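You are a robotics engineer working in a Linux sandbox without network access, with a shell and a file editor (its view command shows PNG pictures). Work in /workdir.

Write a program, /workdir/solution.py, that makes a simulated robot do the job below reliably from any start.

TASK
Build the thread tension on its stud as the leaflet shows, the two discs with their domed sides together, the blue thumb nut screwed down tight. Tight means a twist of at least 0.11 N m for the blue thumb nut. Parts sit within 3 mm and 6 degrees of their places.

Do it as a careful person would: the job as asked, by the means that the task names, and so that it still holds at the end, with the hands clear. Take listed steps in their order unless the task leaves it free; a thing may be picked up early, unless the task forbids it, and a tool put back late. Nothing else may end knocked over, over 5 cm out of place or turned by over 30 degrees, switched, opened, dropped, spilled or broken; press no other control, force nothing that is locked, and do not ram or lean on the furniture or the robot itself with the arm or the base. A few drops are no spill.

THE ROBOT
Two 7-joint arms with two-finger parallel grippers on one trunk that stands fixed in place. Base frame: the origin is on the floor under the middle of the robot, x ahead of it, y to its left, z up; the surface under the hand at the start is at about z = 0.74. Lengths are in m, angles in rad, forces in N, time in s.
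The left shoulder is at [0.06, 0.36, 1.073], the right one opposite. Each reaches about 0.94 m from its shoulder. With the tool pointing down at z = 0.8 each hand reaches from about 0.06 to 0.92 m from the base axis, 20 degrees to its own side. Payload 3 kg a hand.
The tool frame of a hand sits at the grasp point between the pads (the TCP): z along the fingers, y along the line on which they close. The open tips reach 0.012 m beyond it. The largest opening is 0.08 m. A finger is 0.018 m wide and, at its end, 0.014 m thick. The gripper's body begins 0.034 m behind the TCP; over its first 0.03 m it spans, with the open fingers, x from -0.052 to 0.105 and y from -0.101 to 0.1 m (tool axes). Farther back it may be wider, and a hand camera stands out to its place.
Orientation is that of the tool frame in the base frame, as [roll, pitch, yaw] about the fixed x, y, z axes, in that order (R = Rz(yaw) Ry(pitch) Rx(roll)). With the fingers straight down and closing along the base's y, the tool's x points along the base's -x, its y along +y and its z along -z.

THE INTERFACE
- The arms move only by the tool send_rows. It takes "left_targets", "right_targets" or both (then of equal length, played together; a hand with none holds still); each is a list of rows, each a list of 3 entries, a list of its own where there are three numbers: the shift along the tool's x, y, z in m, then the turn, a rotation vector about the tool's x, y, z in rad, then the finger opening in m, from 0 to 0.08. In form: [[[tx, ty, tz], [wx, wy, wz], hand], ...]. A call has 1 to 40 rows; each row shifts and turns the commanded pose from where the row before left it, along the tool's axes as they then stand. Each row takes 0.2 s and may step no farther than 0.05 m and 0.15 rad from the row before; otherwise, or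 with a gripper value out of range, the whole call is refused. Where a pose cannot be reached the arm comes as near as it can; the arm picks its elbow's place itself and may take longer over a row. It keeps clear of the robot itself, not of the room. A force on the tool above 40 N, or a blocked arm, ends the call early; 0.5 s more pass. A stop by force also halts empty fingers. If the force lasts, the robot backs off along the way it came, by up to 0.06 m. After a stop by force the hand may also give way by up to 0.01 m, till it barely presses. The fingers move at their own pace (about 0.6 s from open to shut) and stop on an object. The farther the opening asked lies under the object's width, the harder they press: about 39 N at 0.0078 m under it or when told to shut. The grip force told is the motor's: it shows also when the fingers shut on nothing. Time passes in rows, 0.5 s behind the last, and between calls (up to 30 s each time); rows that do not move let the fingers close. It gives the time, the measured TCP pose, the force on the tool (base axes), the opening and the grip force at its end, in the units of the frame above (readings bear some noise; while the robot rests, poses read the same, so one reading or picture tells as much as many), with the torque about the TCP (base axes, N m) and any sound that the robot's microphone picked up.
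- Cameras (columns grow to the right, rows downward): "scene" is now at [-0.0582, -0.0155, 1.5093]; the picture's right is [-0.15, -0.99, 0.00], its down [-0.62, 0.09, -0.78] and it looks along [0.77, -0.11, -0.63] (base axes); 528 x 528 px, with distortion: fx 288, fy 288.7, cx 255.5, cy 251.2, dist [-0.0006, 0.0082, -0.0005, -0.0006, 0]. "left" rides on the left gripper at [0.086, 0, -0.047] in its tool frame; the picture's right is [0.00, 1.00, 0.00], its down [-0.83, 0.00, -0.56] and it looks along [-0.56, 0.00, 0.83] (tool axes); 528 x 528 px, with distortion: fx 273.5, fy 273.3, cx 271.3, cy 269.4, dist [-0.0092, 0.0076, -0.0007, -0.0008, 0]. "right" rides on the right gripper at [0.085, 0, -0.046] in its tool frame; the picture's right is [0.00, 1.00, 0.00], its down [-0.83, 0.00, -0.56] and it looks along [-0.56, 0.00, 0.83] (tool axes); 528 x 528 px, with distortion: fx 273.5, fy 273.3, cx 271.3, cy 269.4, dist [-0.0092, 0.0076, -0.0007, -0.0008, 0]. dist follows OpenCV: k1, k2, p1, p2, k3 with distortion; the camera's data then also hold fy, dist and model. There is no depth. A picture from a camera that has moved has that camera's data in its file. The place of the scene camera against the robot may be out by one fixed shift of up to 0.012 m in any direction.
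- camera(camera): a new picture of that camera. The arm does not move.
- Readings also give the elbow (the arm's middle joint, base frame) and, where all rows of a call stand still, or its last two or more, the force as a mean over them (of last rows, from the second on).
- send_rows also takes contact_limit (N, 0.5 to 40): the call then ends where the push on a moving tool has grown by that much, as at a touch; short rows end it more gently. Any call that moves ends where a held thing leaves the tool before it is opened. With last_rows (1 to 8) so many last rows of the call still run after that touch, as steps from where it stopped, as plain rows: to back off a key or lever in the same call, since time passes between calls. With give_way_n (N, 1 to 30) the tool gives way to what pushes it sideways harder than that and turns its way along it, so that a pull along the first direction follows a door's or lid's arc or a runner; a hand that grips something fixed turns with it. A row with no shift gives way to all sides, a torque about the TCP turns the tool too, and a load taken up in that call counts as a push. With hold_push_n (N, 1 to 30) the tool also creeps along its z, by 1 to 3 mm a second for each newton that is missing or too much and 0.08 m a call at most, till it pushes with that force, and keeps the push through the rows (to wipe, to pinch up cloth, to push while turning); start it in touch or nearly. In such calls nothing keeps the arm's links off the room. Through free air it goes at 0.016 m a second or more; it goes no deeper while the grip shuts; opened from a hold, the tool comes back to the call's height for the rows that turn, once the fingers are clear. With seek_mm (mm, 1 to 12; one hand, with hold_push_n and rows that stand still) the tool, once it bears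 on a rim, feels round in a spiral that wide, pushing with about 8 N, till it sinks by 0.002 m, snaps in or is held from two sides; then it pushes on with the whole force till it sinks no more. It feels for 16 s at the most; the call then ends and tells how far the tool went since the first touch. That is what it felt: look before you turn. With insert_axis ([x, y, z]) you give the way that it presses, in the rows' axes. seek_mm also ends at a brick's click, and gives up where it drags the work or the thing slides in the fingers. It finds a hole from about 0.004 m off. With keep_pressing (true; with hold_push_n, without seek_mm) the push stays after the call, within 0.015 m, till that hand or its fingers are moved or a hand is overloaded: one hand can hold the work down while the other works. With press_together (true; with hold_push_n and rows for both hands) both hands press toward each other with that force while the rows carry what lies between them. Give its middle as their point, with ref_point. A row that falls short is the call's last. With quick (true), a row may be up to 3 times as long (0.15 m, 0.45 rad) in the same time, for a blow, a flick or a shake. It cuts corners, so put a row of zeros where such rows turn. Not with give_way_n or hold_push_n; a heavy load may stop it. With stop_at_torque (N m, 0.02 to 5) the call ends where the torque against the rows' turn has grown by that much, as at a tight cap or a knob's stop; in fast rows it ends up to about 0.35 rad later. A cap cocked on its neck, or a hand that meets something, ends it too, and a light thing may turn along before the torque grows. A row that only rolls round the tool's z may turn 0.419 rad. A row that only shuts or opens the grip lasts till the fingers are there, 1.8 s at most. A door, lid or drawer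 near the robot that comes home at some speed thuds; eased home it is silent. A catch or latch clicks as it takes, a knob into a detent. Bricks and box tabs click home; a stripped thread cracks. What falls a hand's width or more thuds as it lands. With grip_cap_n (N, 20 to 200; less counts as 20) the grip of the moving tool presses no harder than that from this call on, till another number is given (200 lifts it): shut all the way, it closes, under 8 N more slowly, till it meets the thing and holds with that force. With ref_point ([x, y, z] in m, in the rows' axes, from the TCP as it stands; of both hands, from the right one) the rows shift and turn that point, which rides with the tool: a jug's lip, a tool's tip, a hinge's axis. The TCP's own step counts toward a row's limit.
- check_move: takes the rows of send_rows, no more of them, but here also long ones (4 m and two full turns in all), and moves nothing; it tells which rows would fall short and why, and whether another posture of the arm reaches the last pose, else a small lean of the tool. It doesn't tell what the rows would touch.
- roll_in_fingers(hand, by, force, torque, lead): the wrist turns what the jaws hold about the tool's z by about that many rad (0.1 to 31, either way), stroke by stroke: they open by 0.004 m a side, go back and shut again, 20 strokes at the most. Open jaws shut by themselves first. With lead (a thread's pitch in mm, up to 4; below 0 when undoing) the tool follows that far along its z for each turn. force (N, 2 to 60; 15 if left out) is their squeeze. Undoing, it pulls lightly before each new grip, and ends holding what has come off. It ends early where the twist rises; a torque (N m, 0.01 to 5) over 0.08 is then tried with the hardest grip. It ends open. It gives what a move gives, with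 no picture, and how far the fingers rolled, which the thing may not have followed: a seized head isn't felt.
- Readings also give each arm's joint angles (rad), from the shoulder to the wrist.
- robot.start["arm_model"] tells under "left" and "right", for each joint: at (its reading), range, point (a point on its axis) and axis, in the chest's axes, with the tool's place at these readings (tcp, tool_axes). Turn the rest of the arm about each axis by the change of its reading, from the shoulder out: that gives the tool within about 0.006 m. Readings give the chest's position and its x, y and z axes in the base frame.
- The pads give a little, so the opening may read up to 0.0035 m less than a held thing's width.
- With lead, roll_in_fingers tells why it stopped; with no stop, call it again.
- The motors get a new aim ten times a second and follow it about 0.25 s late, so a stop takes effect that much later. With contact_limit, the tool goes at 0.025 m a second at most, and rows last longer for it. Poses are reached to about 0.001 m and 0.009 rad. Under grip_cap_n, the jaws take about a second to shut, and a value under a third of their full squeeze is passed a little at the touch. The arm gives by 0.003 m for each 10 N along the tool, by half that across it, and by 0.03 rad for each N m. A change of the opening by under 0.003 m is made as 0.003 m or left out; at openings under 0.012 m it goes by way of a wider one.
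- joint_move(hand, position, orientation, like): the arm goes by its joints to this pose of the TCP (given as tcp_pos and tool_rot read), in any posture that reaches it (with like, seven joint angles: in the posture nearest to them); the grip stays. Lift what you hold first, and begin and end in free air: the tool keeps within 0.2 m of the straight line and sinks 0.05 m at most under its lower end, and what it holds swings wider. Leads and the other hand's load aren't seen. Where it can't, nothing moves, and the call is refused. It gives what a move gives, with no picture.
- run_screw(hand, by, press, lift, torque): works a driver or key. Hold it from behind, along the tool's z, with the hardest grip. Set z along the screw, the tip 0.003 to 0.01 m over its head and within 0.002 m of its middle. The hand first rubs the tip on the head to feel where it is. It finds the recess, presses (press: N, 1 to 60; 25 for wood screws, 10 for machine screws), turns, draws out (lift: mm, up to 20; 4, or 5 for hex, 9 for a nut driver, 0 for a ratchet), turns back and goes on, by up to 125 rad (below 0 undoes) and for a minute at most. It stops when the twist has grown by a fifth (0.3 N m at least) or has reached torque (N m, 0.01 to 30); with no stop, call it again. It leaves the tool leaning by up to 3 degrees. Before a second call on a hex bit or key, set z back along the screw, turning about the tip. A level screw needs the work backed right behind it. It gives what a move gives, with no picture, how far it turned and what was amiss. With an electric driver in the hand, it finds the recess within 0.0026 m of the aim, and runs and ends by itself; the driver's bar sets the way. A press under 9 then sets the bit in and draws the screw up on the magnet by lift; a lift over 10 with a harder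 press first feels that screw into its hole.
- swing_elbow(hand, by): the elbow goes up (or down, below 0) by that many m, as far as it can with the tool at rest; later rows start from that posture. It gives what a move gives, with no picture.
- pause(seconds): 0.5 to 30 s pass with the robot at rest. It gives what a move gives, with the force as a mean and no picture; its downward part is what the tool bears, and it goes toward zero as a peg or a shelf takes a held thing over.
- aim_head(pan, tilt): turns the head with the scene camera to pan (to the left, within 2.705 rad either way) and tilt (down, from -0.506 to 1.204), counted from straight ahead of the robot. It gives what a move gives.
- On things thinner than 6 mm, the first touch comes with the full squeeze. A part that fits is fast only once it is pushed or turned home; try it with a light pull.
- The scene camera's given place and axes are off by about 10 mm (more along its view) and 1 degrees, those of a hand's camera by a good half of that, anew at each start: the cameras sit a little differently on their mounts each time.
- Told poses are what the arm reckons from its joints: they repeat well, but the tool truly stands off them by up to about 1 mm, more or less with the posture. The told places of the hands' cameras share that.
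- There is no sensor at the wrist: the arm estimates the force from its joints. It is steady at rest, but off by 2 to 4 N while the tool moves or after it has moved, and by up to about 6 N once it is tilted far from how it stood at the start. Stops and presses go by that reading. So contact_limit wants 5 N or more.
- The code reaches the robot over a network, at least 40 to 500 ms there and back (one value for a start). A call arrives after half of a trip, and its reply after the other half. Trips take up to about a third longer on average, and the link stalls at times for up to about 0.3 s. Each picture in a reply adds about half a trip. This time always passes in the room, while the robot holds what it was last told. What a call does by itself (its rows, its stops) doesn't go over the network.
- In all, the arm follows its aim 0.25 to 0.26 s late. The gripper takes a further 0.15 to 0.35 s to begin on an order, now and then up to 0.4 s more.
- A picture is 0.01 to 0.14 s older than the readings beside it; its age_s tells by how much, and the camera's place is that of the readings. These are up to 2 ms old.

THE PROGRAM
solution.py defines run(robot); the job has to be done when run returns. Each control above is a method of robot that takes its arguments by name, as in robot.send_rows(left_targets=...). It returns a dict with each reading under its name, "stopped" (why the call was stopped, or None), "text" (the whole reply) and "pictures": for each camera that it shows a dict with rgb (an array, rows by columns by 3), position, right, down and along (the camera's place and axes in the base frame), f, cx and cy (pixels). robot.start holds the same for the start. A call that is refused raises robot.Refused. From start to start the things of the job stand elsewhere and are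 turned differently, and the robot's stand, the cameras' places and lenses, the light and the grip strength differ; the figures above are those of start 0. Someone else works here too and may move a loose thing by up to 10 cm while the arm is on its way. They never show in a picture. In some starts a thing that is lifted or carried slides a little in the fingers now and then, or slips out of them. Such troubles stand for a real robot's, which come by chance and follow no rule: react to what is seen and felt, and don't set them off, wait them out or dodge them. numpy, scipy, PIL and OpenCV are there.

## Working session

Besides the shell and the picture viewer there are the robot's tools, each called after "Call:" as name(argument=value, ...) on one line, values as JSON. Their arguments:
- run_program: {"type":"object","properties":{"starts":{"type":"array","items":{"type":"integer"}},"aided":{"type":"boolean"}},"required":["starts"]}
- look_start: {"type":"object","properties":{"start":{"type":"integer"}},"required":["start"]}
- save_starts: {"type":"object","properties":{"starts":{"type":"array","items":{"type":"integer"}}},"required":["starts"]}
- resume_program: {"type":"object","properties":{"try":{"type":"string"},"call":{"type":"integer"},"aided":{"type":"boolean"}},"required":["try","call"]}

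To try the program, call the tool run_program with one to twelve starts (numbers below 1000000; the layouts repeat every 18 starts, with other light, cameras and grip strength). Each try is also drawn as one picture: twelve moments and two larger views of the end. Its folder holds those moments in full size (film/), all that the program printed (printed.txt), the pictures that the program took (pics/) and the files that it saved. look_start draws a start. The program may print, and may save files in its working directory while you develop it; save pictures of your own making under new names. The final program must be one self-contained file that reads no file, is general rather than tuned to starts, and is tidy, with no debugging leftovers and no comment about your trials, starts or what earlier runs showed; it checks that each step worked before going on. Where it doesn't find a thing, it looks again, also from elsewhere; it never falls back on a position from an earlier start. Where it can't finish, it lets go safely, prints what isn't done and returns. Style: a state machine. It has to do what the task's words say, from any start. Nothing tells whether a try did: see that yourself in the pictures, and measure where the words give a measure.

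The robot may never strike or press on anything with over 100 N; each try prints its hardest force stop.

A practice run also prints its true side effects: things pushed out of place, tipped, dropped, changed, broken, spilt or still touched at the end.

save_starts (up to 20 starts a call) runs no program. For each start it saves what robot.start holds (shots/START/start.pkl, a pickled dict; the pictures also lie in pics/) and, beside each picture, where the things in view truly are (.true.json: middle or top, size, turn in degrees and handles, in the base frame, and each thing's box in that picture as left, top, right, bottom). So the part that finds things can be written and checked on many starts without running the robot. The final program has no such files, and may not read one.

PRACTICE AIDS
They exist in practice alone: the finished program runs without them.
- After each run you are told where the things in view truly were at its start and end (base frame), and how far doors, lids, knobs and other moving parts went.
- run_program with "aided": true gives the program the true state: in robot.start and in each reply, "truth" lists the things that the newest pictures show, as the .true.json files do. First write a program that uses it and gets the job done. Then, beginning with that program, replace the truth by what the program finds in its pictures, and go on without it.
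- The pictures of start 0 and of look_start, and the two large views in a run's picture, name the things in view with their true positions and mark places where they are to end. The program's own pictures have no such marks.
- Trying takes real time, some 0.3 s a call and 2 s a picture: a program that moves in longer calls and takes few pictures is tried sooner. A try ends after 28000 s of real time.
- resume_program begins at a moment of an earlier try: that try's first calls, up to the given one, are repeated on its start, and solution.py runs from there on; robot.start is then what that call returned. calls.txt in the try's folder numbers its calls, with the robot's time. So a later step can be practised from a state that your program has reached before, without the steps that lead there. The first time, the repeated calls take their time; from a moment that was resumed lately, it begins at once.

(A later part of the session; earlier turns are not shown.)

```bash
cd /workdir/dev; ls; cat build.sh mk.sh; wc -l p1_geometry.py p2_finding.py p3_arm.py p4_room.py p5_job.py; cat p5_job.py
```

```text
anom.py
build.sh
cal0.py
cal1.py
cal2.py
cam.py
cases.py
data.py
e1.py
e10.py
e11.py
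e12.py
e2.py
e3.py
e4.py
e5.py
e6.py
e7.py
e8.py
e9.py
ed.py
fit.py
fix0.npy
hook_drop.py
lib.py
mk.sh
mont.py
old015
ov.py
p1_geometry.py
p2_finding.py
p3_arm.py
p4_room.py
p5_job.py
prog.py
prog_018.py
prog_019.py
rv.py
seq.py
show.py
st.py
t_base.py
t_body.py
t_cal.py
t_clear.py
t_disc0.py
t_disc1.py
t_disc2.py
t_disc3.py
t_h.py
t_hand.py
t_hand2.py
t_insp.py
t_leaf.py
t_loc.py
t_ly.py
t_m.py
t_map.py
t_map2.py
t_meas.py
t_moves.py
t_plan.py
t_s2.py
t_s3.py
t_sg.py
t_side.py
t_sight.py
t_sit.py
t_sp.py
t_spring.py
t_w.py
t_z.py
t_z2.py
tail_dev.py
try_ortho.py
x0.npy
#!/bin/bash
# build.sh [hookfile [prefix-line]]
cd /workdir/dev; ./mk.sh
python3 - "$@" <<'P'
import sys
t=open('tail_dev.py').read()
if len(sys.argv)>1: t=t.replace('#HOOK',(sys.argv[2]+'\n' if len(sys.argv)>2 else '')+open(sys.argv[1]).read())
open('../solution.py','w').write(open('prog.py').read()+t)
P
cd ..; python3 -c "import solution"
#!/bin/bash
# concatenates the parts
cd /workdir/dev; cat p[0-9]_*.py > prog.py
  398 p1_geometry.py
  282 p2_finding.py
   90 p3_arm.py
  211 p4_room.py
  400 p5_job.py
 1381 total


# ---------------------------------------------------------------- the job

VANTAGES = ((0.55, 0.21, 1.08, 0, 0), (0.46, 0.34, 1.06, 0, 0), (0.64, 0.16, 1.05, 0, 0), (0.42, 0.16, 1.0, 0, 0))
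PARKED = (0.38, 0.48, 1.0, 0, 0)
BEFORE_MEETING = (0.46, 0.2, 0.98, -np.pi / 4, 0)
GRIP_N = 30
HOVER = 0.005                   # from the stud's tip up to the part while it is aligned
NUDGES = 0.001 * np.array([(0.2, 0), (0.8, 0), (-0.4, 0), (0.5, 0.6), (0.5, -0.6), (1.4, 0), (-1, 0), (0, 1), (0, -1)])
TIGHT = 0.2                     # N m; the task asks for 0.11 at least
MOST_SURVEYS, MOST_ATTEMPTS = 8, 30     # for one part


class State(Enum):
    SURVEY = auto()
    INSPECT = auto()
    CHOOSE = auto()
    MEASURE = auto()
    GRASP = auto()
    CHECK_HOLD = auto()
    TURN_OVER = auto()
    LAY_DOWN = auto()
    CARRY = auto()
    ALIGN = auto()
    THREAD = auto()
    SCREW = auto()
    WITHDRAW = auto()
    DONE = auto()


class Job:
    """The state machine. Each state is the method of its name, and returns the next one."""

    def __init__(self, robot):
        self.robot = robot
        self.arms = [Arm(robot, side) for side in ("left", "right")]
        self.arm = self.arms[0]     # the one at work
        self.room = None
        self.built = 0              # how many parts of the leaflet's order are in place
        self.survey_views = []
        self.emptied = []           # places in those pictures that parts have since been taken from
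        self.target = None          # where the wanted part is thought to lie; once it is measured, its pose
        self.held = None            # its pose in tool axes while it is in the hand
        self.held_squarely = False
        self.looks = self.misses = 0        # over the stud
        self.tight = False
        self.begin_part()

    def begin_part(self):
        self.leads = []             # places where it may lie, each with a score
        self.ruled_out = []
        self.shunned = []           # yaws at which a grasp has failed
        self.stud_views = []
        self.surveys = self.attempts = 0
        self.carried = False        # to the stud, so that it may be on it
        self.survey_is_old = False  # the part has been moved since

    def run(self):
        state = State.SURVEY
        while state is not State.DONE:
            try:
                state = getattr(self, state.name.lower())()
            except self.robot.Refused as refusal:
                state = self.after_refusal(state, refusal)

    # ---- helpers

    @property
    def part(self):
        return LEAFLET_ORDER[self.built]

    @property
    def other_arm(self):
        return self.arms[self.arm is self.arms[0]]

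    @property
    def open_width(self):
        return 2 * self.part.radius + 0.011

    @property
    def release_z(self):
        """How low the part's underside is taken on the stud; the gripper's body keeps the hand from going lower."""
        return max(TIP_Z - 0.025, self.room.stack_top + (0.002 if self.part is NUT else 0.005))

    def holding(self):
        return abs(self.arm.width - 2 * self.part.radius + 0.0015) < (0.006 if self.part is SPRING else 0.003)

    def on_peg(self, pose):
        return pose[5] ** 2 > 0.95 and abs(pose[2] - self.part.height / 2 - PEG_Z) < 0.004

    def travel(self, arm, stance):
        stride = 0.035 if self.held is None else 0.02
        way = self.room.route(arm.stance, stance, max(arm.width, arm.opening), stride) if self.room else [stance]
        return arm.send([row for step in way for row in arm.rows_to(step[:3], hand_axes(*step[3:]))])

    def park(self, arm):
        if np.linalg.norm(arm.stance - arm.on_own_side(PARKED)) > 0.05:
            self.travel(arm, arm.on_own_side(PARKED))

    def reaches_stud(self, arm):
        strains = {each: each.strain(np.r_[self.room.base[:2], TIP_Z, 0, 0]) for each in self.arms}
        return strains[arm] <= max(-0.004, min(strains.values()))

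    def take_arm_for(self, place):
        """Sets the arm to work that reaches both this place and the stud, or else the one nearer to the place."""
        def rank(arm):
            here, there = (arm.strain(np.r_[where, 0, 0]) for where in (place, at_height(self.room.base, TIP_Z)))
            return max(here, there) - 0.03 * (arm is self.arm) if here < 0 and self.reaches_stud(arm) else 1 + here
        self.arm = min(self.arms, key=rank)
        self.park(self.other_arm)

    def look_at(self, place, earlier=()):
        self.travel(self.arm, stance_to_look(self.room, self.arm, place[:3], earlier))
        return self.arm.look()

    def note_sightings(self, views):
        found = [sighting for view in views for sighting in sightings(view, self.part, self.room.base)]
        self.leads += found
        return [place for place, _ in found]

    def out_of_attempts(self):
        self.attempts += 1
        if self.attempts > MOST_ATTEMPTS:
            print(f"Cannot get the {self.part.name} into its place.")
        return self.attempts > MOST_ATTEMPTS

    def let_go(self):
        self.arm.grip(self.open_width)
        self.held = None

    def after_loss(self):
        print(f"The {self.part.name} has left the fingers; looking for it.")
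        self.let_go()
        self.stud_views = []
        return State.SURVEY

    def after_refusal(self, state, refusal):
        print("The robot refused a call:", refusal)
        for arm in self.arms:
            arm.take_told_pose()
        if self.held is not None and state not in (State.LAY_DOWN, State.WITHDRAW):
            return State.LAY_DOWN
        return State.DONE if state is State.WITHDRAW else State.WITHDRAW

    # ---- states

    def survey(self):
        """Both hands look over the table, each time from somewhere else."""
        if self.surveys == MOST_SURVEYS:
            print(f"Cannot find the {self.part.name if self.room else 'stud'}.")
            return State.WITHDRAW
        vantage, self.surveys = VANTAGES[self.surveys % len(VANTAGES)], self.surveys + 1
        self.survey_views, self.leads, self.ruled_out, self.emptied = [], [], [], []
        self.survey_is_old = False
        for arm in (self.arm, self.other_arm):
            self.travel(arm, arm.on_own_side(vantage))
            arm.grip(0.08)
            view = arm.look()
            if arm.fix_support < 0.6:
                arm.fix, arm.fix_support = calibrate_on_pads(view)
                view.fix = arm.fix
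            self.survey_views.append(view)
        if self.room is None:
            base, sureness = surest(map(find_base, self.survey_views))
            if sureness < 0.5:
                return State.SURVEY
            self.room = Room(base)
        self.room.learn_ground(self.survey_views)
        self.room.learn_tall_things(self.survey_views)
        self.note_sightings(self.survey_views)
        self.take_arm_for(at_height(self.room.base, TIP_Z))
        return State.INSPECT

    def inspect(self):
        """Looks at the stud from close by: does the part sit on it where the leaflet shows it, or lie near it?"""
        part, room = self.part, self.room
        view = self.look_at(at_height(room.base, room.stack_top), self.stud_views)
        top = room.stack_top + part.height
        stack = rings(((DOME_UP.radius, PLATE_Z), (DOME_UP.radius, min(top, PLATE_Z + 0.017)), (NUT.radius, top)))
        hidden = view.hand_mask | view.covered_by([stack + at_height(room.base, 0)], 3)
        base, _, sureness = find_stud(view, room.base, min(top, TIP_Z - 0.002), hidden)
        if sureness > 0.6:
            room.base = np.r_[base[:2], PLATE_Z, base[3]]
        seat = room.stack_top + base[2] - PLATE_Z
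        seated = self.carried and sits_at(view, part, part.lying(base, seat))
        if part is NUT and self.carried and not (seated and self.tight):
            if seated or any(sits_at(view, NUT, NUT.lying(base, seat + rise)) for rise in (0.003, 0.006, 0.009)):
                return State.SCREW
        if not seated:
            if self.attempts or self.surveys > 1:
                self.stud_views.append(view)
                self.note_sightings([view])
                self.leads += [(place, 0.8 * score) for place, score in sightings_by_shape(view, part, room.base)]
            return State.CHOOSE
        print(f"The {part.name} is in place.")
        self.built, room.stack_top = self.built + 1, top
        if part is NUT:
            return State.WITHDRAW
        self.begin_part()
        self.note_sightings(self.survey_views)
        return State.CHOOSE

    def choose(self):
        """Takes the likeliest place of the wanted part that has not been looked at yet."""
        leads = [(place, score) for place, score in self.leads if self.room.to_tall[map_cell(place)] > -0.02
                 and all(apart(place, other) > 0.02 for other in self.ruled_out + self.emptied)]
        if not leads or self.survey_is_old:
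            return State.SURVEY
        self.target, self.shunned = surest(leads)[0], []
        return State.MEASURE

    def measure(self):
        """Looks at that place from two sides, and measures how the part lies there."""
        if self.out_of_attempts():
            return State.WITHDRAW
        part, lead = self.part, self.target[:3]
        self.take_arm_for(lead)
        self.arm.opening = self.open_width
        views = [self.look_at(lead)]
        near = [place for place in self.note_sightings(views) if apart(place, lead) < 0.035]
        place = min(near, key=lambda place: apart(place, lead), default=lead)
        views.append(self.look_at(place, views))
        pose, sureness = measure(views, part, place)
        other_disc = part.colour == "steel" and pose[5] < 0 and self.on_peg(pose) and self.surveys < 3
        if sureness < (0.3 if part is SPRING else 0.4) or other_disc or not self.room.could_hold_loose(part, pose):
            self.ruled_out.append(lead)
            return State.CHOOSE
        self.room.learn_ground(views, without=part.placed(rings(part.profile, 12), pose))
        self.emptied.append(lead)
        self.target = pose
        return State.GRASP

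    def grasp(self):
        """Sets the open fingers round the part, looks once more, shuts them and lifts."""
        part, arm, pose = self.part, self.arm, self.target
        stance = stance_to_grasp(self.room, arm, part, pose, self.shunned)
        tool_z = hand_axes(*stance[3:])[:, 2]
        way_out = tool_z / tool_z[2] * max(0.025, CARRY_Z - stance[2])
        self.travel(arm, stance + np.r_[way_out, 0, 0])
        arm.feel(stance[:3], touch=6)
        if np.linalg.norm(arm.place - stance[:3]) < 0.0026:
            seen, sureness = locate(arm.look(), part, pose, 0.004)
            if sureness > 0.55 and part is not SPRING:      # the spring is measured better from above
                pose, stance = seen, stance + np.r_[seen[:2] - pose[:2], 0, 0, 0]
            if apart(stance, arm.place) > 0.0007:
                arm.feel(at_height(stance, arm.place[2]))
            arm.grip(0, grip_cap_n=GRIP_N)
        if not self.holding():
            self.shunned.append(stance[3])
            self.let_go()
            arm.move(arm.place + way_out, stride=0.01)
            return State.MEASURE

        self.held = np.r_[(pose[:3] - arm.place) @ arm.axes, pose[3:] @ arm.axes]
        self.held_squarely = abs(pose[5]) > np.cos(0.4 if part is SPRING else 0.1)
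        self.surveys, self.survey_is_old = 0, True
        self.emptied.append(pose)
        if self.on_peg(pose):
            self.room.learn_peg(pose)
            way_out = UP * way_out[2]
        arm.move(arm.place + way_out, stride=0.008)
        return State.CHECK_HOLD

    def check_hold(self):
        """Looks at what is in the fingers, and decides whether it can go on the stud as it is held."""
        part, arm = self.part, self.arm
        if not self.holding():
            print(f"The {part.name} has not come up with the hand.")
            self.let_go()
            return State.MEASURE
        if abs(self.held[4]) > 0.7:     # held by its ends
            return State.LAY_DOWN
        view = arm.look()
        self.held, sureness = find_in_hand(view, part, self.held * [1, 0, 1, 1, 0, 1])
        self.held_squarely &= sureness > 0.17
        if shows_other_side([view], part, view.pose_from_tool(self.held), 0.0011):
            self.held, self.held_squarely = flipped(self.held), False
        if abs(pitch_to_level(self.held[3:])) > 2.3:
            return State.TURN_OVER
        return State.CARRY if self.held_squarely and self.reaches_stud(arm) else State.LAY_DOWN

    def turn_over(self):
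        """Passes a part that is upside down to the other hand, face to face, which turns it over."""
        giver, taker = self.arm, self.other_arm
        meeting = np.multiply(BEFORE_MEETING[:3], [1, 0, 1])
        girth = self.part.on_axis(self.held, self.part.girth)
        for arm in (giver, taker):
            self.travel(arm, arm.on_own_side(BEFORE_MEETING))
        taker.grip(self.open_width)
        for arm, point, pitch in ((giver, girth, pitch_to_level(-self.held[3:])), (taker, [0, 0, 0.05], 0)):
            axes = turn("x", -arm.outward * np.pi / 2) @ hand_axes(BEFORE_MEETING[3], pitch)
            if self.holding():
                arm.send(arm.rows_to(arm.place, axes) + arm.rows_to(meeting - axes @ point, stride=0.02))
        if self.holding() and taker.feel(meeting - taker.axes[:, 2] * HOLD):
            taker.grip(0, grip_cap_n=GRIP_N)
            if abs(taker.width - giver.width) < 0.004:
                giver.grip(self.open_width)
                self.arm, self.held = taker, np.r_[0, 0, HOLD + self.part.girth - self.part.height / 2, -UP]
            else:
                taker.grip(self.open_width)
        for arm in (self.other_arm, self.arm):
            stance = arm.on_own_side(BEFORE_MEETING)
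            arm.move(arm.place - arm.axes[:, 2] * 0.03, stride=0.008)
            arm.move(stance[:3], stride=0.02)
            arm.move(stance[:3], hand_axes(*stance[3:]))
        self.park(self.other_arm)
        return State.LAY_DOWN

    def lay_down(self):
        """Stands the held part on the bare table, as upright as the hand can, where either hand can take it afresh."""
        part, arm = self.part, self.arm
        pitch = np.clip(pitch_to_level(self.held[3:]), PITCHES[0], PITCHES[-1])
        lowest = (np.vstack([FINGER_POINTS, part.placed(rings(part.profile), self.held)]) @ hand_axes(0, pitch)[2]).min()
        spot = self.room.free_spot(self.arms)
        stance = stance_to_place(self.room, arm, np.zeros(3), spot + UP * (0.0005 - lowest), pitch)
        if self.holding():
            self.travel(arm, np.r_[stance[:2], CARRY_Z, stance[3:]])
        if not self.holding():
            return self.after_loss()
        arm.feel(at_height(arm.place, stance[2]), touch=6)
        self.let_go()
        self.target, self.shunned = part.lying(arm.place, TABLE_Z), []
        return State.MEASURE

    def carry(self):
        """Takes the held part over the stud, level."""
        underside = self.part.on_axis(self.held, 0)
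        pitch = pitch_to_level(self.held[3:])
        stance = stance_to_place(self.room, self.arm, underside, at_height(self.room.base, self.release_z), pitch)
        self.travel(self.arm, stance + np.r_[UP * (TIP_Z + 0.012 - self.release_z), 0, 0])
        self.looks = self.misses = 0
        self.carried = True
        return State.ALIGN

    def align(self):
        """Measures the part's hole and the stud's tip in one picture, and brings the one over the other."""
        part, arm, room = self.part, self.arm, self.room
        if not self.holding():
            return self.after_loss()
        view = arm.look()
        self.looks += 1
        self.held, _ = find_in_hand(view, part, self.held)
        pose, pitch = view.pose_from_tool(self.held), pitch_to_level(self.held[3:])
        if abs(pitch - arm.stance[4]) > 0.3 or apart(pose, room.base) > 0.015:
            return State.LAY_DOWN
        hidden = view.hand_mask | view.covered_by([part.placed(rings(part.profile), pose)], 3)
        _, tip, _ = find_stud(view, room.base, room.stack_top, hidden)
        aim = tip + hand_axes(arm.stance[3]) @ np.r_[NUDGES[self.misses] * (3 if part is SPRING else 1), -HOVER]
        miss = aim - part.on_axis(pose, 0)
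        leaning = abs(pitch - arm.stance[4]) > 0.05
        if np.linalg.norm(miss[:2]) < 0.0004 and abs(miss[2]) < 0.002 and not leaning or self.looks > 4:
            return State.THREAD
        axes = hand_axes(arm.stance[3], pitch if leaning else arm.stance[4])
        arm.feel(aim - axes @ part.on_axis(self.held, 0), axes)
        return State.ALIGN

    def thread(self):
        """Lowers the part onto the stud and lets it slide home; where it meets the tip, backs off for a new try."""
        part, arm = self.part, self.arm
        below_tcp = arm.axes[2] @ part.on_axis(self.held, 0)
        arm.feel(at_height(arm.place, self.release_z - below_tcp))
        if self.holding() and TIP_Z - arm.place[2] - below_tcp < (0.0025 if part is NUT else part.height + 0.002):
            arm.move(at_height(arm.place, TIP_Z + HOVER - below_tcp))
            self.looks, self.misses = 0, self.misses + 1
            return State.ALIGN if self.misses < len(NUDGES) else State.LAY_DOWN
        self.let_go()
        self.stud_views = []
        return State.INSPECT

    def screw(self):
        """Turns the nut down, in strokes that keep the hand clear of the leaflet, till it is tight twice running."""
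        if self.out_of_attempts():
            return State.WITHDRAW
        arm, room = self.arm, self.room
        place = at_height(room.base, room.stack_top + NUT.girth + 0.009)
        first, last = stroke_at(room, place)
        arm.opening = self.open_width
        self.travel(arm, np.r_[place[:2], LOOK_Z, first, 0])
        if not arm.feel(place):
            return State.INSPECT
        turned, tight_strokes = 0.0, 0
        while tight_strokes < 2 and turned < 9 * 2 * np.pi:
            arm.send(arm.row_to_open(self.open_width) + arm.rows_to(place, hand_axes(first), swing=0.4), grip_cap_n=200)
            tight_strokes = tight_strokes + 1 if arm.roll(first - last, TIGHT) else 0
            turned += first - last
        self.tight, self.stud_views = tight_strokes == 2, []
        return State.INSPECT

    def withdraw(self):
        """Takes both hands clear and tells what is left undone."""
        if self.built < len(LEAFLET_ORDER):
            print("Not done:", "; ".join(part.name for part in LEAFLET_ORDER[self.built:]))
        self.park(self.arm)
        self.park(self.other_arm)
        return State.DONE


def run(robot):
    Job(robot).run()
```

```bash
cd /workdir/dev; cat p1_geometry.py
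```

```text
"""Builds the thread tension on its stud: felt, two discs dome to dome, brass washer, spring, stop washer, nut."""
from dataclasses import dataclass
from enum import Enum, auto
from functools import cached_property
from itertools import product

import cv2
import numpy as np
from scipy import ndimage
from scipy.spatial.transform import Rotation

UP = np.array([0.0, 0.0, 1.0])
DOWN_TOOL = np.diag([-1.0, 1.0, -1.0])


def unit(vector):
    return vector / np.linalg.norm(vector)


def apart(one, other):
    return np.linalg.norm(one[:2] - other[:2])


def at_height(place, z):
    return np.r_[place[:2], z]


def angle_between(one, other):
    return np.arccos(np.clip(unit(one) @ unit(other), -1, 1))


def turn(axis, angle):
    return Rotation.from_euler(axis, angle).as_matrix()


def rotvec(vector):
    return Rotation.from_rotvec(vector).as_matrix()


def hand_axes(yaw=0.0, pitch=0.0):
    """Tool axes with the camera looking toward yaw and the fingers down, their tips tilted ahead by pitch."""
    return turn("yz", [-pitch, yaw]) @ DOWN_TOOL


def pitch_to_level(axis):
    """The pitch of the hand at which this direction, given in tool axes, points up."""
    return np.arctan2(-axis[0], -axis[2])


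def surest(findings):
    return max(findings, key=lambda finding: finding[1])


def flipped(pose):
    return np.r_[pose[:3], -pose[3:]]


def rings(profile, count=40):
    """Points of a body of revolution given as (radius, height) pairs."""
    angle = np.linspace(0, 2 * np.pi, count, endpoint=False)
    return np.vstack([np.c_[r * np.cos(angle), r * np.sin(angle), np.full(count, z)] for r, z in profile])


def rounded_rectangle(half_x, half_y, radius, z):
    arc = np.linspace(0, np.pi / 2, 7)
    return np.vstack([np.c_[sx * (half_x - radius) + radius * np.cos(arc + k * np.pi / 2),
                            sy * (half_y - radius) + radius * np.sin(arc + k * np.pi / 2), np.full(7, z)]
                      for k, (sx, sy) in enumerate([(1, 1), (-1, 1), (-1, -1), (1, -1)])])


def bevelled(radius, low, high, bevel):
    return ((radius - bevel, low), (radius, low + bevel), (radius, high - bevel), (radius - bevel, high))


# ---------------------------------------------------------------- the things of the job

@dataclass(frozen=True)
class Part:
    """A part as it goes on the stud. Its pose is six numbers: its middle and the direction of its axis."""
    name: str
    colour: str
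    profile: tuple          # (radius, height) of its outline, from the underside up
    girth: float            # the height at which it is widest
    upper: tuple = ()       # rings that show on its upper side
    lower: tuple = ()       # and on its underside
    sided: bool = False     # whether it matters which way up it goes

    @property
    def radius(self):
        return max(r for r, _ in self.profile)

    @property
    def height(self):
        return max(z for _, z in self.profile)

    def lying(self, place, z):
        """Its pose when it lies level at this place with its underside at z."""
        return np.r_[place[:2], z + self.height / 2, UP]

    def on_axis(self, pose, height):
        return pose[:3] + unit(pose[3:]) * (height - self.height / 2)

    def placed(self, points, pose):
        axis = unit(pose[3:6])
        across = unit(np.cross(axis, [0.6, 0.3, -0.74]))
        return (points - UP * self.height / 2) @ np.array([across, np.cross(axis, across), axis]) + pose[:3]


FELT = Part("red felt washer", "red", bevelled(0.0149, 0, 0.0042, 0.0006), 0.002, ((0.0036, 0.0041),))
DOME_UP = Part("tension disc, dome up", "steel", ((0.017, 0), (0.017, 0.0022), (0.005, 0.0044)), 0.0011,
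               ((0.017, 0.0022), (0.0038, 0.0043)), ((0.017, 0), (0.0038, 0.0001)), True)
DOME_DOWN = Part("tension disc, dome down", "steel", ((0.005, 0), (0.017, 0.0022), (0.017, 0.0044)), 0.0033,
                 ((0.017, 0.0044), (0.0038, 0.0043)), ((0.017, 0.0022), (0.0038, 0.0001)), True)
BRASS = Part("brass release washer", "brass", bevelled(0.0135, 0, 0.004, 0.0005), 0.002, ((0.0038, 0.004),))
SPRING = Part("cone spring", "wire", ((0.0103, 0.0006), (0.011, 0.0014), (0.0076, 0.0169), (0.0069, 0.0177)), 0.002,
              sided=True)
STOP = Part("black stop washer", "black", bevelled(0.010, 0, 0.004, 0.0006), 0.002)
NUT = Part("blue thumb nut", "blue", ((0.007, 0),) + bevelled(0.0119, 0.003, 0.012, 0.0006), 0.007,
           ((0.0032, 0.0116),), ((0.0032, 0.0002), (0.007, 0)), True)
COILS = rings([(0.0108 - 0.22 * z, z) for z in np.linspace(0.001, 0.0165, 7)], 24)
LEAFLET_ORDER = (FELT, DOME_UP, DOME_DOWN, BRASS, SPRING, STOP, NUT)

TABLE_Z = 0.74
BOARD_Z, PEG_Z, PLATE_Z = TABLE_Z + 0.012, TABLE_Z + 0.022, TABLE_Z + 0.038
LEVELS = (PEG_Z, BOARD_Z, TABLE_Z, PLATE_Z)     # what a loose part can lie on
STUD_LENGTH, PITCH = 0.048, 0.001
TIP_Z = PLATE_Z + STUD_LENGTH
PLATE = np.vstack([rounded_rectangle(0.0298, 0.0477, 0.012, z) for z in (0, -0.0074)])
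BASE = np.vstack([PLATE] + [rounded_rectangle(x, y, 0.002, TABLE_Z - PLATE_Z) for x, y in ((0.025, 0.04), (0.014, 0.062))])
STUD = ((0.003, 0), (0.003, STUD_LENGTH - 0.0011), (0.0019, STUD_LENGTH))

# The black pad of one finger in tool axes, y counted from half the opening, and its four sharp edges.
PAD = np.array([[-0.0077, 0.0025, -0.0063], [-0.0077, 0.0079, -0.0063], [0.0088, 0.0081, -0.006],
                [0.0088, 0.0094, -0.006], [0.0088, 0.0094, 0.0095], [0.0088, 0.002, 0.0095]])
PAD_EDGES = np.array([[0, 1], [1, 2], [3, 4], [4, 5], [6, 7], [7, 8], [9, 10], [10, 11]])
FINGER = np.array([[x, y, z] for x in (-0.01, 0.01)
                   for y, z in ((-0.001, 0.012), (0.015, 0.012), (-0.001, -0.007), (0.012, -0.036), (0.036, -0.036))])
MOUNT_SPREAD = np.array([0.008, 0.008, 0.015, 0.01, 0.01, 0.01])    # how far a hand camera may sit off its told place


def both_fingers(points, opening):
    one = points + [0, opening / 2, 0]
    return np.vstack([one, one * [1, -1, 1]])


# ---------------------------------------------------------------- pictures

MAP_CORNER, MAP_CELL, MAP_SHAPE = np.array([1.05, 0.7]), 0.0015, (500, 870)     # the table, seen from above


def map_place(cell):
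    return MAP_CORNER - MAP_CELL * np.asarray(cell)


def map_cell(place):
    cell = np.round((MAP_CORNER - np.asarray(place)[..., :2]) / MAP_CELL).astype(int)
    return tuple(np.moveaxis(cell.clip(0, np.subtract(MAP_SHAPE, 1)), -1, 0))


def map_points(z):
    return np.dstack([map_place(np.moveaxis(np.indices(MAP_SHAPE), 0, -1)), np.full(MAP_SHAPE, z)])


def ramp(value, zero_at, one_at):
    return np.clip((value - zero_at) / (one_at - zero_at), 0, 1)


def gradients(image):
    return [cv2.Sobel(image, cv2.CV_32F, *order) / 8 for order in ((1, 0), (0, 1))]


def sample(image, pixels):
    return cv2.remap(image, pixels[None].astype(np.float32), None, cv2.INTER_LINEAR)[0]


class View:
    """A picture with its camera. fix = the camera's shift and turn from its told place, in its own axes."""

    def __init__(self, picture, fix=np.zeros(6), mount=None, opening=0.08):
        self.rgb = np.ascontiguousarray(picture["rgb"])
        self.size = self.rgb.shape[0]
        u, _, vt = np.linalg.svd(np.array([picture["right"], picture["down"], picture["along"]], float).T)
        self.told_axes, self.told_place = u @ vt, np.array(picture["position"], float)
        self.focal = np.array([picture["f"], picture.get("fy", picture["f"])])
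        self.centre = np.array([picture["cx"], picture["cy"]])
        self.dist = np.array(picture.get("dist", np.zeros(5)), float)
        self.fix, self.opening, self.map_pixels = fix, opening, {}
        if mount is not None:
            self.tool_axes = self.told_axes @ mount[0].T
            self.tcp = self.told_place - self.tool_axes @ mount[1]

    def camera(self, fix=None):
        fix = self.fix if fix is None else fix
        return self.told_axes @ rotvec(fix[3:]), self.told_place + self.told_axes @ fix[:3]

    def pixels(self, points, fix=None):
        axes, place = self.camera(fix)
        seen = (points - place) @ axes
        depth = np.maximum(seen[..., 2], 0.01)
        x, y = np.clip(seen[..., 0] / depth, -2, 2), np.clip(seen[..., 1] / depth, -2, 2)
        k1, k2, p1, p2, k3 = self.dist
        r2 = x * x + y * y
        gain = 1 + r2 * (k1 + r2 * (k2 + r2 * k3))
        return np.stack([x * gain + 2 * p1 * x * y + p2 * (r2 + 2 * x * x),
                         y * gain + 2 * p2 * x * y + p1 * (r2 + 2 * y * y)], -1) * self.focal + self.centre

    def from_tool(self, points):
        return points @ self.tool_axes.T + self.tcp

    def pose_from_tool(self, pose):
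        return np.r_[self.from_tool(pose[:3]), self.tool_axes @ pose[3:]]

    def along_sight(self, point, z):
        """The point at height z that hides, or is hidden by, the given one."""
        place = self.camera()[1]
        return place + (point - place) * (z - place[2]) / (point[2] - place[2])

    def covered_by(self, bodies, margin=2):
        mask = np.zeros((self.size, self.size), np.uint8)
        for points in bodies:
            cv2.fillConvexPoly(mask, cv2.convexHull(self.pixels(points).round().astype(np.int32)), 1)
        return cv2.dilate(mask, np.ones((2 * margin + 1,) * 2, np.uint8)) > 0

    @cached_property
    def hand_mask(self):
        mask = self.covered_by(np.split(self.from_tool(both_fingers(FINGER, self.opening)), 2))
        mask[int(self.pixels(self.from_tool(np.array([0.012, 0, -0.024])))[1]):] = True
        return mask

    @cached_property
    def soft(self):
        return cv2.GaussianBlur(self.rgb.astype(np.float32), (0, 0), 0.6)

    @cached_property
    def shades(self):
        """Log brightness, redness and yellowness of each pixel, counted from those of the table."""
        red, green, blue = np.log(self.soft + 6).transpose(2, 0, 1)
        shades = np.dstack([green, red - green, green - blue])
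        u, v = self.pixels(map_points(TABLE_Z)[130:-30:4, 100:-70:4]).reshape(-1, 2).T.round().astype(int)
        inside = (u >= 0) & (u < self.size) & (v >= 0) & (v < self.size)
        u, v = u[inside], v[inside]
        return shades - np.median(shades[v, u][~self.hand_mask[v, u]], axis=0)

    @cached_property
    def colours(self):
        """How much each pixel looks like each material, from 0 to 1."""
        light, redness, yellowness = self.shades.transpose(2, 0, 1)
        warmth = redness + yellowness
        grey = ramp(yellowness, -0.35, -0.2) * ramp(redness, -0.2, -0.12)
        ripple = ndimage.grey_opening(ndimage.grey_closing(np.abs(light - cv2.medianBlur(light, 5)), 5), 5)
        colours = {
            "red": ramp(redness - yellowness, 0.2, 0.45) * ramp(redness, 0.25, 0.45),
            "blue": ramp(yellowness, -0.3, -0.55),
            "brass": ramp(yellowness - redness, 0.2, 0.4) * ramp(yellowness, 0.35, 0.5),
            "black": ramp(light, -0.6, -0.9) * ramp(warmth, 0.4, 0.2) * grey,
            "steel": ramp(warmth, -0.04, -0.1) * ramp(light, -0.65, -0.45) * grey,
            "wire": ramp(warmth, 0.35, 0.15) * ramp(ripple - 2 * np.median(ripple), 0.008, 0.025) * grey,
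            "table": ramp(warmth, -0.055, -0.03) * ramp(warmth, 0.15, 0.08) * ramp(light, -0.6, -0.4),
            "wood": ramp(warmth, 0.15, 0.3) * ramp(np.abs(yellowness - redness), 0.3, 0.15),
            "seen": np.ones_like(light)}
        return {name: (share * ~self.hand_mask).astype(np.float32) for name, share in colours.items()}

    def from_above(self, colour, z):
        """A material's share, laid out on the map of the table as if everything lay at height z."""
        if z not in self.map_pixels:
            self.map_pixels[z] = self.pixels(map_points(z)).astype(np.float32)
        return cv2.remap(self.colours[colour], self.map_pixels[z], None, cv2.INTER_LINEAR)

    @cached_property
    def slopes(self):
        return np.dstack(gradients(self.soft[..., 1]))

    @cached_property
    def edge_maps(self):
        """How clearly an edge runs through each pixel, for eight directions of its normal."""
        gx, gy = gradients(cv2.GaussianBlur(self.soft, (0, 0), 1.0))
        xx, xy, yy = (gx * gx).sum(2), (gx * gy).sum(2), (gy * gy).sum(2)
        slope = [np.sqrt(np.abs(c * c * xx + 2 * c * s * xy + s * s * yy))
                 for c, s in ((float(np.cos(a)), float(np.sin(a))) for a in np.arange(8) * np.pi / 8)]
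        return np.stack([np.tanh(np.maximum(slope[k] - slope[k - 4], 0) / 6) for k in range(8)])


# ---------------------------------------------------------------- fitting outlines to edges

def silhouette(pixels):
    corners = cv2.convexHull(pixels.astype(np.float32), returnPoints=False).ravel()
    return np.c_[corners, np.roll(corners, -1)]


def closed_line(pixels):
    return np.c_[np.arange(len(pixels)), np.roll(np.arange(len(pixels)), -1)]


@dataclass
class Outline:
    """Lines of a model in one picture: corners(parameters) gives pixels, lines(pixels) the pairs that are joined."""
    view: View
    corners: object
    lines: object = silhouette
    hidden: np.ndarray = None

    def trace(self, parameters, gap=1.5):
        """Points along the lines in view: their pixels, their normals, and how they are mixed from the corners."""
        pixels = self.corners(parameters)
        pairs = self.lines(pixels)
        length = np.linalg.norm(pixels[pairs[:, 1]] - pixels[pairs[:, 0]], axis=1) + 1e-9
        ends = np.cumsum(length)
        way = np.arange(gap / 2, ends[-1], gap)
        k = np.searchsorted(ends, way)
        share = 1 - (ends[k] - way) / length[k]
        mix = np.zeros((len(k), len(pixels)))
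        mix[np.arange(len(k)), pairs[k, 0]], mix[np.arange(len(k)), pairs[k, 1]] = 1 - share, share
        at = mix @ pixels
        normal = (pixels[pairs[k, 1]] - pixels[pairs[k, 0]])[:, ::-1] * [1, -1] / length[k, None]
        shown = ((at > 4) & (at < self.view.size - 5)).all(1)
        if self.hidden is not None:
            shown[shown] = ~self.hidden[at[shown, 1].round().astype(int), at[shown, 0].round().astype(int)]
        return at[shown], normal[shown], mix[shown]


def nearest_edges(image, at, normal, reach):
    """Offset along each normal to the likeliest edge, and that edge's contrast."""
    steps = np.arange(-reach - 1, reach + 1.01, 0.5)
    profile = 0
    for side in (-1, 0, 1):
        where = (at + side * normal[:, ::-1] * [1, -1])[:, None] + steps[:, None] * normal[:, None]
        profile = profile + cv2.remap(image, where.astype(np.float32), None, cv2.INTER_CUBIC,
                                      borderMode=cv2.BORDER_REPLICATE) / 3
    slope, steps = np.linalg.norm(profile[:, 2:] - profile[:, :-2], axis=2), steps[1:-1]
    peaks = (slope[:, 1:-1] >= slope[:, :-2]) & (slope[:, 1:-1] > slope[:, 2:])
    merit = peaks * np.sqrt(slope[:, 1:-1]) * np.exp(-0.5 * (steps[1:-1] / reach) ** 2)
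    k, row = merit.argmax(1) + 1, np.arange(len(at))
    before, top, after = slope[row, k - 1], slope[row, k], slope[row, k + 1]
    fraction = np.clip((before - after) / np.minimum(before - 2 * top + after, -1e-6), -1, 1)
    return steps[k] + 0.25 * fraction, top * peaks.any(1)


def fit(outlines, expected, spread, start=None, reaches=(4, 3, 2, 1.5, 1.5)):
    """Parameters that lay the outlines on edges, and for each outline the share of it that lies on one."""
    expected, firmness = np.array(expected, float), np.array(spread, float) ** -2
    x = expected.copy() if start is None else np.array(start, float)
    for reach in reaches:
        rows, offsets, contrasts = [], [], []
        for outline in outlines:
            at, normal, mix = outline.trace(x)
            offset, contrast = nearest_edges(outline.view.soft, at, normal, reach) if len(at) else (np.zeros(0),) * 2
            moved = [mix @ outline.corners(x + step) - at for step in np.eye(len(x)) * 1e-6]
            rows.append(np.stack([(m * normal).sum(1) / 1e-6 for m in moved], 1))
            offsets.append(offset)
            contrasts.append(contrast)
        jacobian, offset = np.vstack(rows), np.concatenate(offsets)
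        trust, step = np.clip((np.concatenate(contrasts) - 2) / 8, 0, 1), np.zeros(len(x))
        for power in (1, 1, 1, 2, 2, 2):
            weight = 2 * trust / (1 + ((offset - jacobian @ step) / (reach / 4)) ** 2) ** power
            step = np.linalg.solve(jacobian.T @ (jacobian * weight[:, None]) + np.diag(firmness),
                                   jacobian.T @ (weight * offset) + firmness * (expected - x))
        x = x + step
    support = [np.mean((np.abs(o - r @ step) < 0.8) & (c > 3.5)) if len(o) else 0.0
               for r, o, c in zip(rows, offsets, contrasts)]
    return x, np.array(support)


def slide(outlines, x, directions, span):
    """Coarse search within span pixels: the parameters, changed along two directions, and how well they suit."""
    total, count = np.zeros((2 * span + 1,) * 2, np.float32), 0
    maps = outlines[0].view.edge_maps
    size = maps.shape[1]
    for outline in outlines:
        at, normal, _ = outline.trace(x, gap=2.5)
        bins = np.round(np.arctan2(normal[:, 1], normal[:, 0]) / (np.pi / 8)).astype(int) % 8
        for (u, v), k in zip(at.round().astype(int), bins):
            top, left = max(v - span, 0), max(u - span, 0)
            patch = maps[k, top:min(v + span + 1, size), left:min(u + span + 1, size)]
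            total[top - v + span:, left - u + span:][:patch.shape[0], :patch.shape[1]] += patch
        count += len(at)
    v, u = np.unravel_index(total.argmax(), total.shape)
    middle = lambda values: outlines[0].corners(values).mean(0)
    target = middle(x) + [u - span, v - span]
    for _ in range(2):
        response = np.stack([middle(x + 1e-4 * d) - middle(x) for d in directions], 1) / 1e-4
        x = x + np.linalg.lstsq(response, target - middle(x), rcond=None)[0] @ directions
    return x, total.max() / max(count, 1)


def pad_outline(view):
    """The finger pads, as a function of the camera's fix (the first six parameters)."""
    points = view.from_tool(both_fingers(PAD, view.opening))
    return Outline(view, lambda x: view.pixels(points, x[:6]), lambda pixels: PAD_EDGES)


def calibrate_on_pads(view):
    """The camera's fix from where the finger pads show, and how well they were seen."""
    outlines = [pad_outline(view)]
    guesses = [slide(outlines, np.array([0, 0, depth, 0, 0, 0]), np.eye(6)[:2], 60)
               for depth in np.arange(-0.036, 0.03, 0.002)]
    start = surest(guesses)[0]
    fix, support = fit(outlines, np.zeros(6), MOUNT_SPREAD * [2, 2, 2, 0.2, 0.2, 1], start)
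    return fix, support[0]
```

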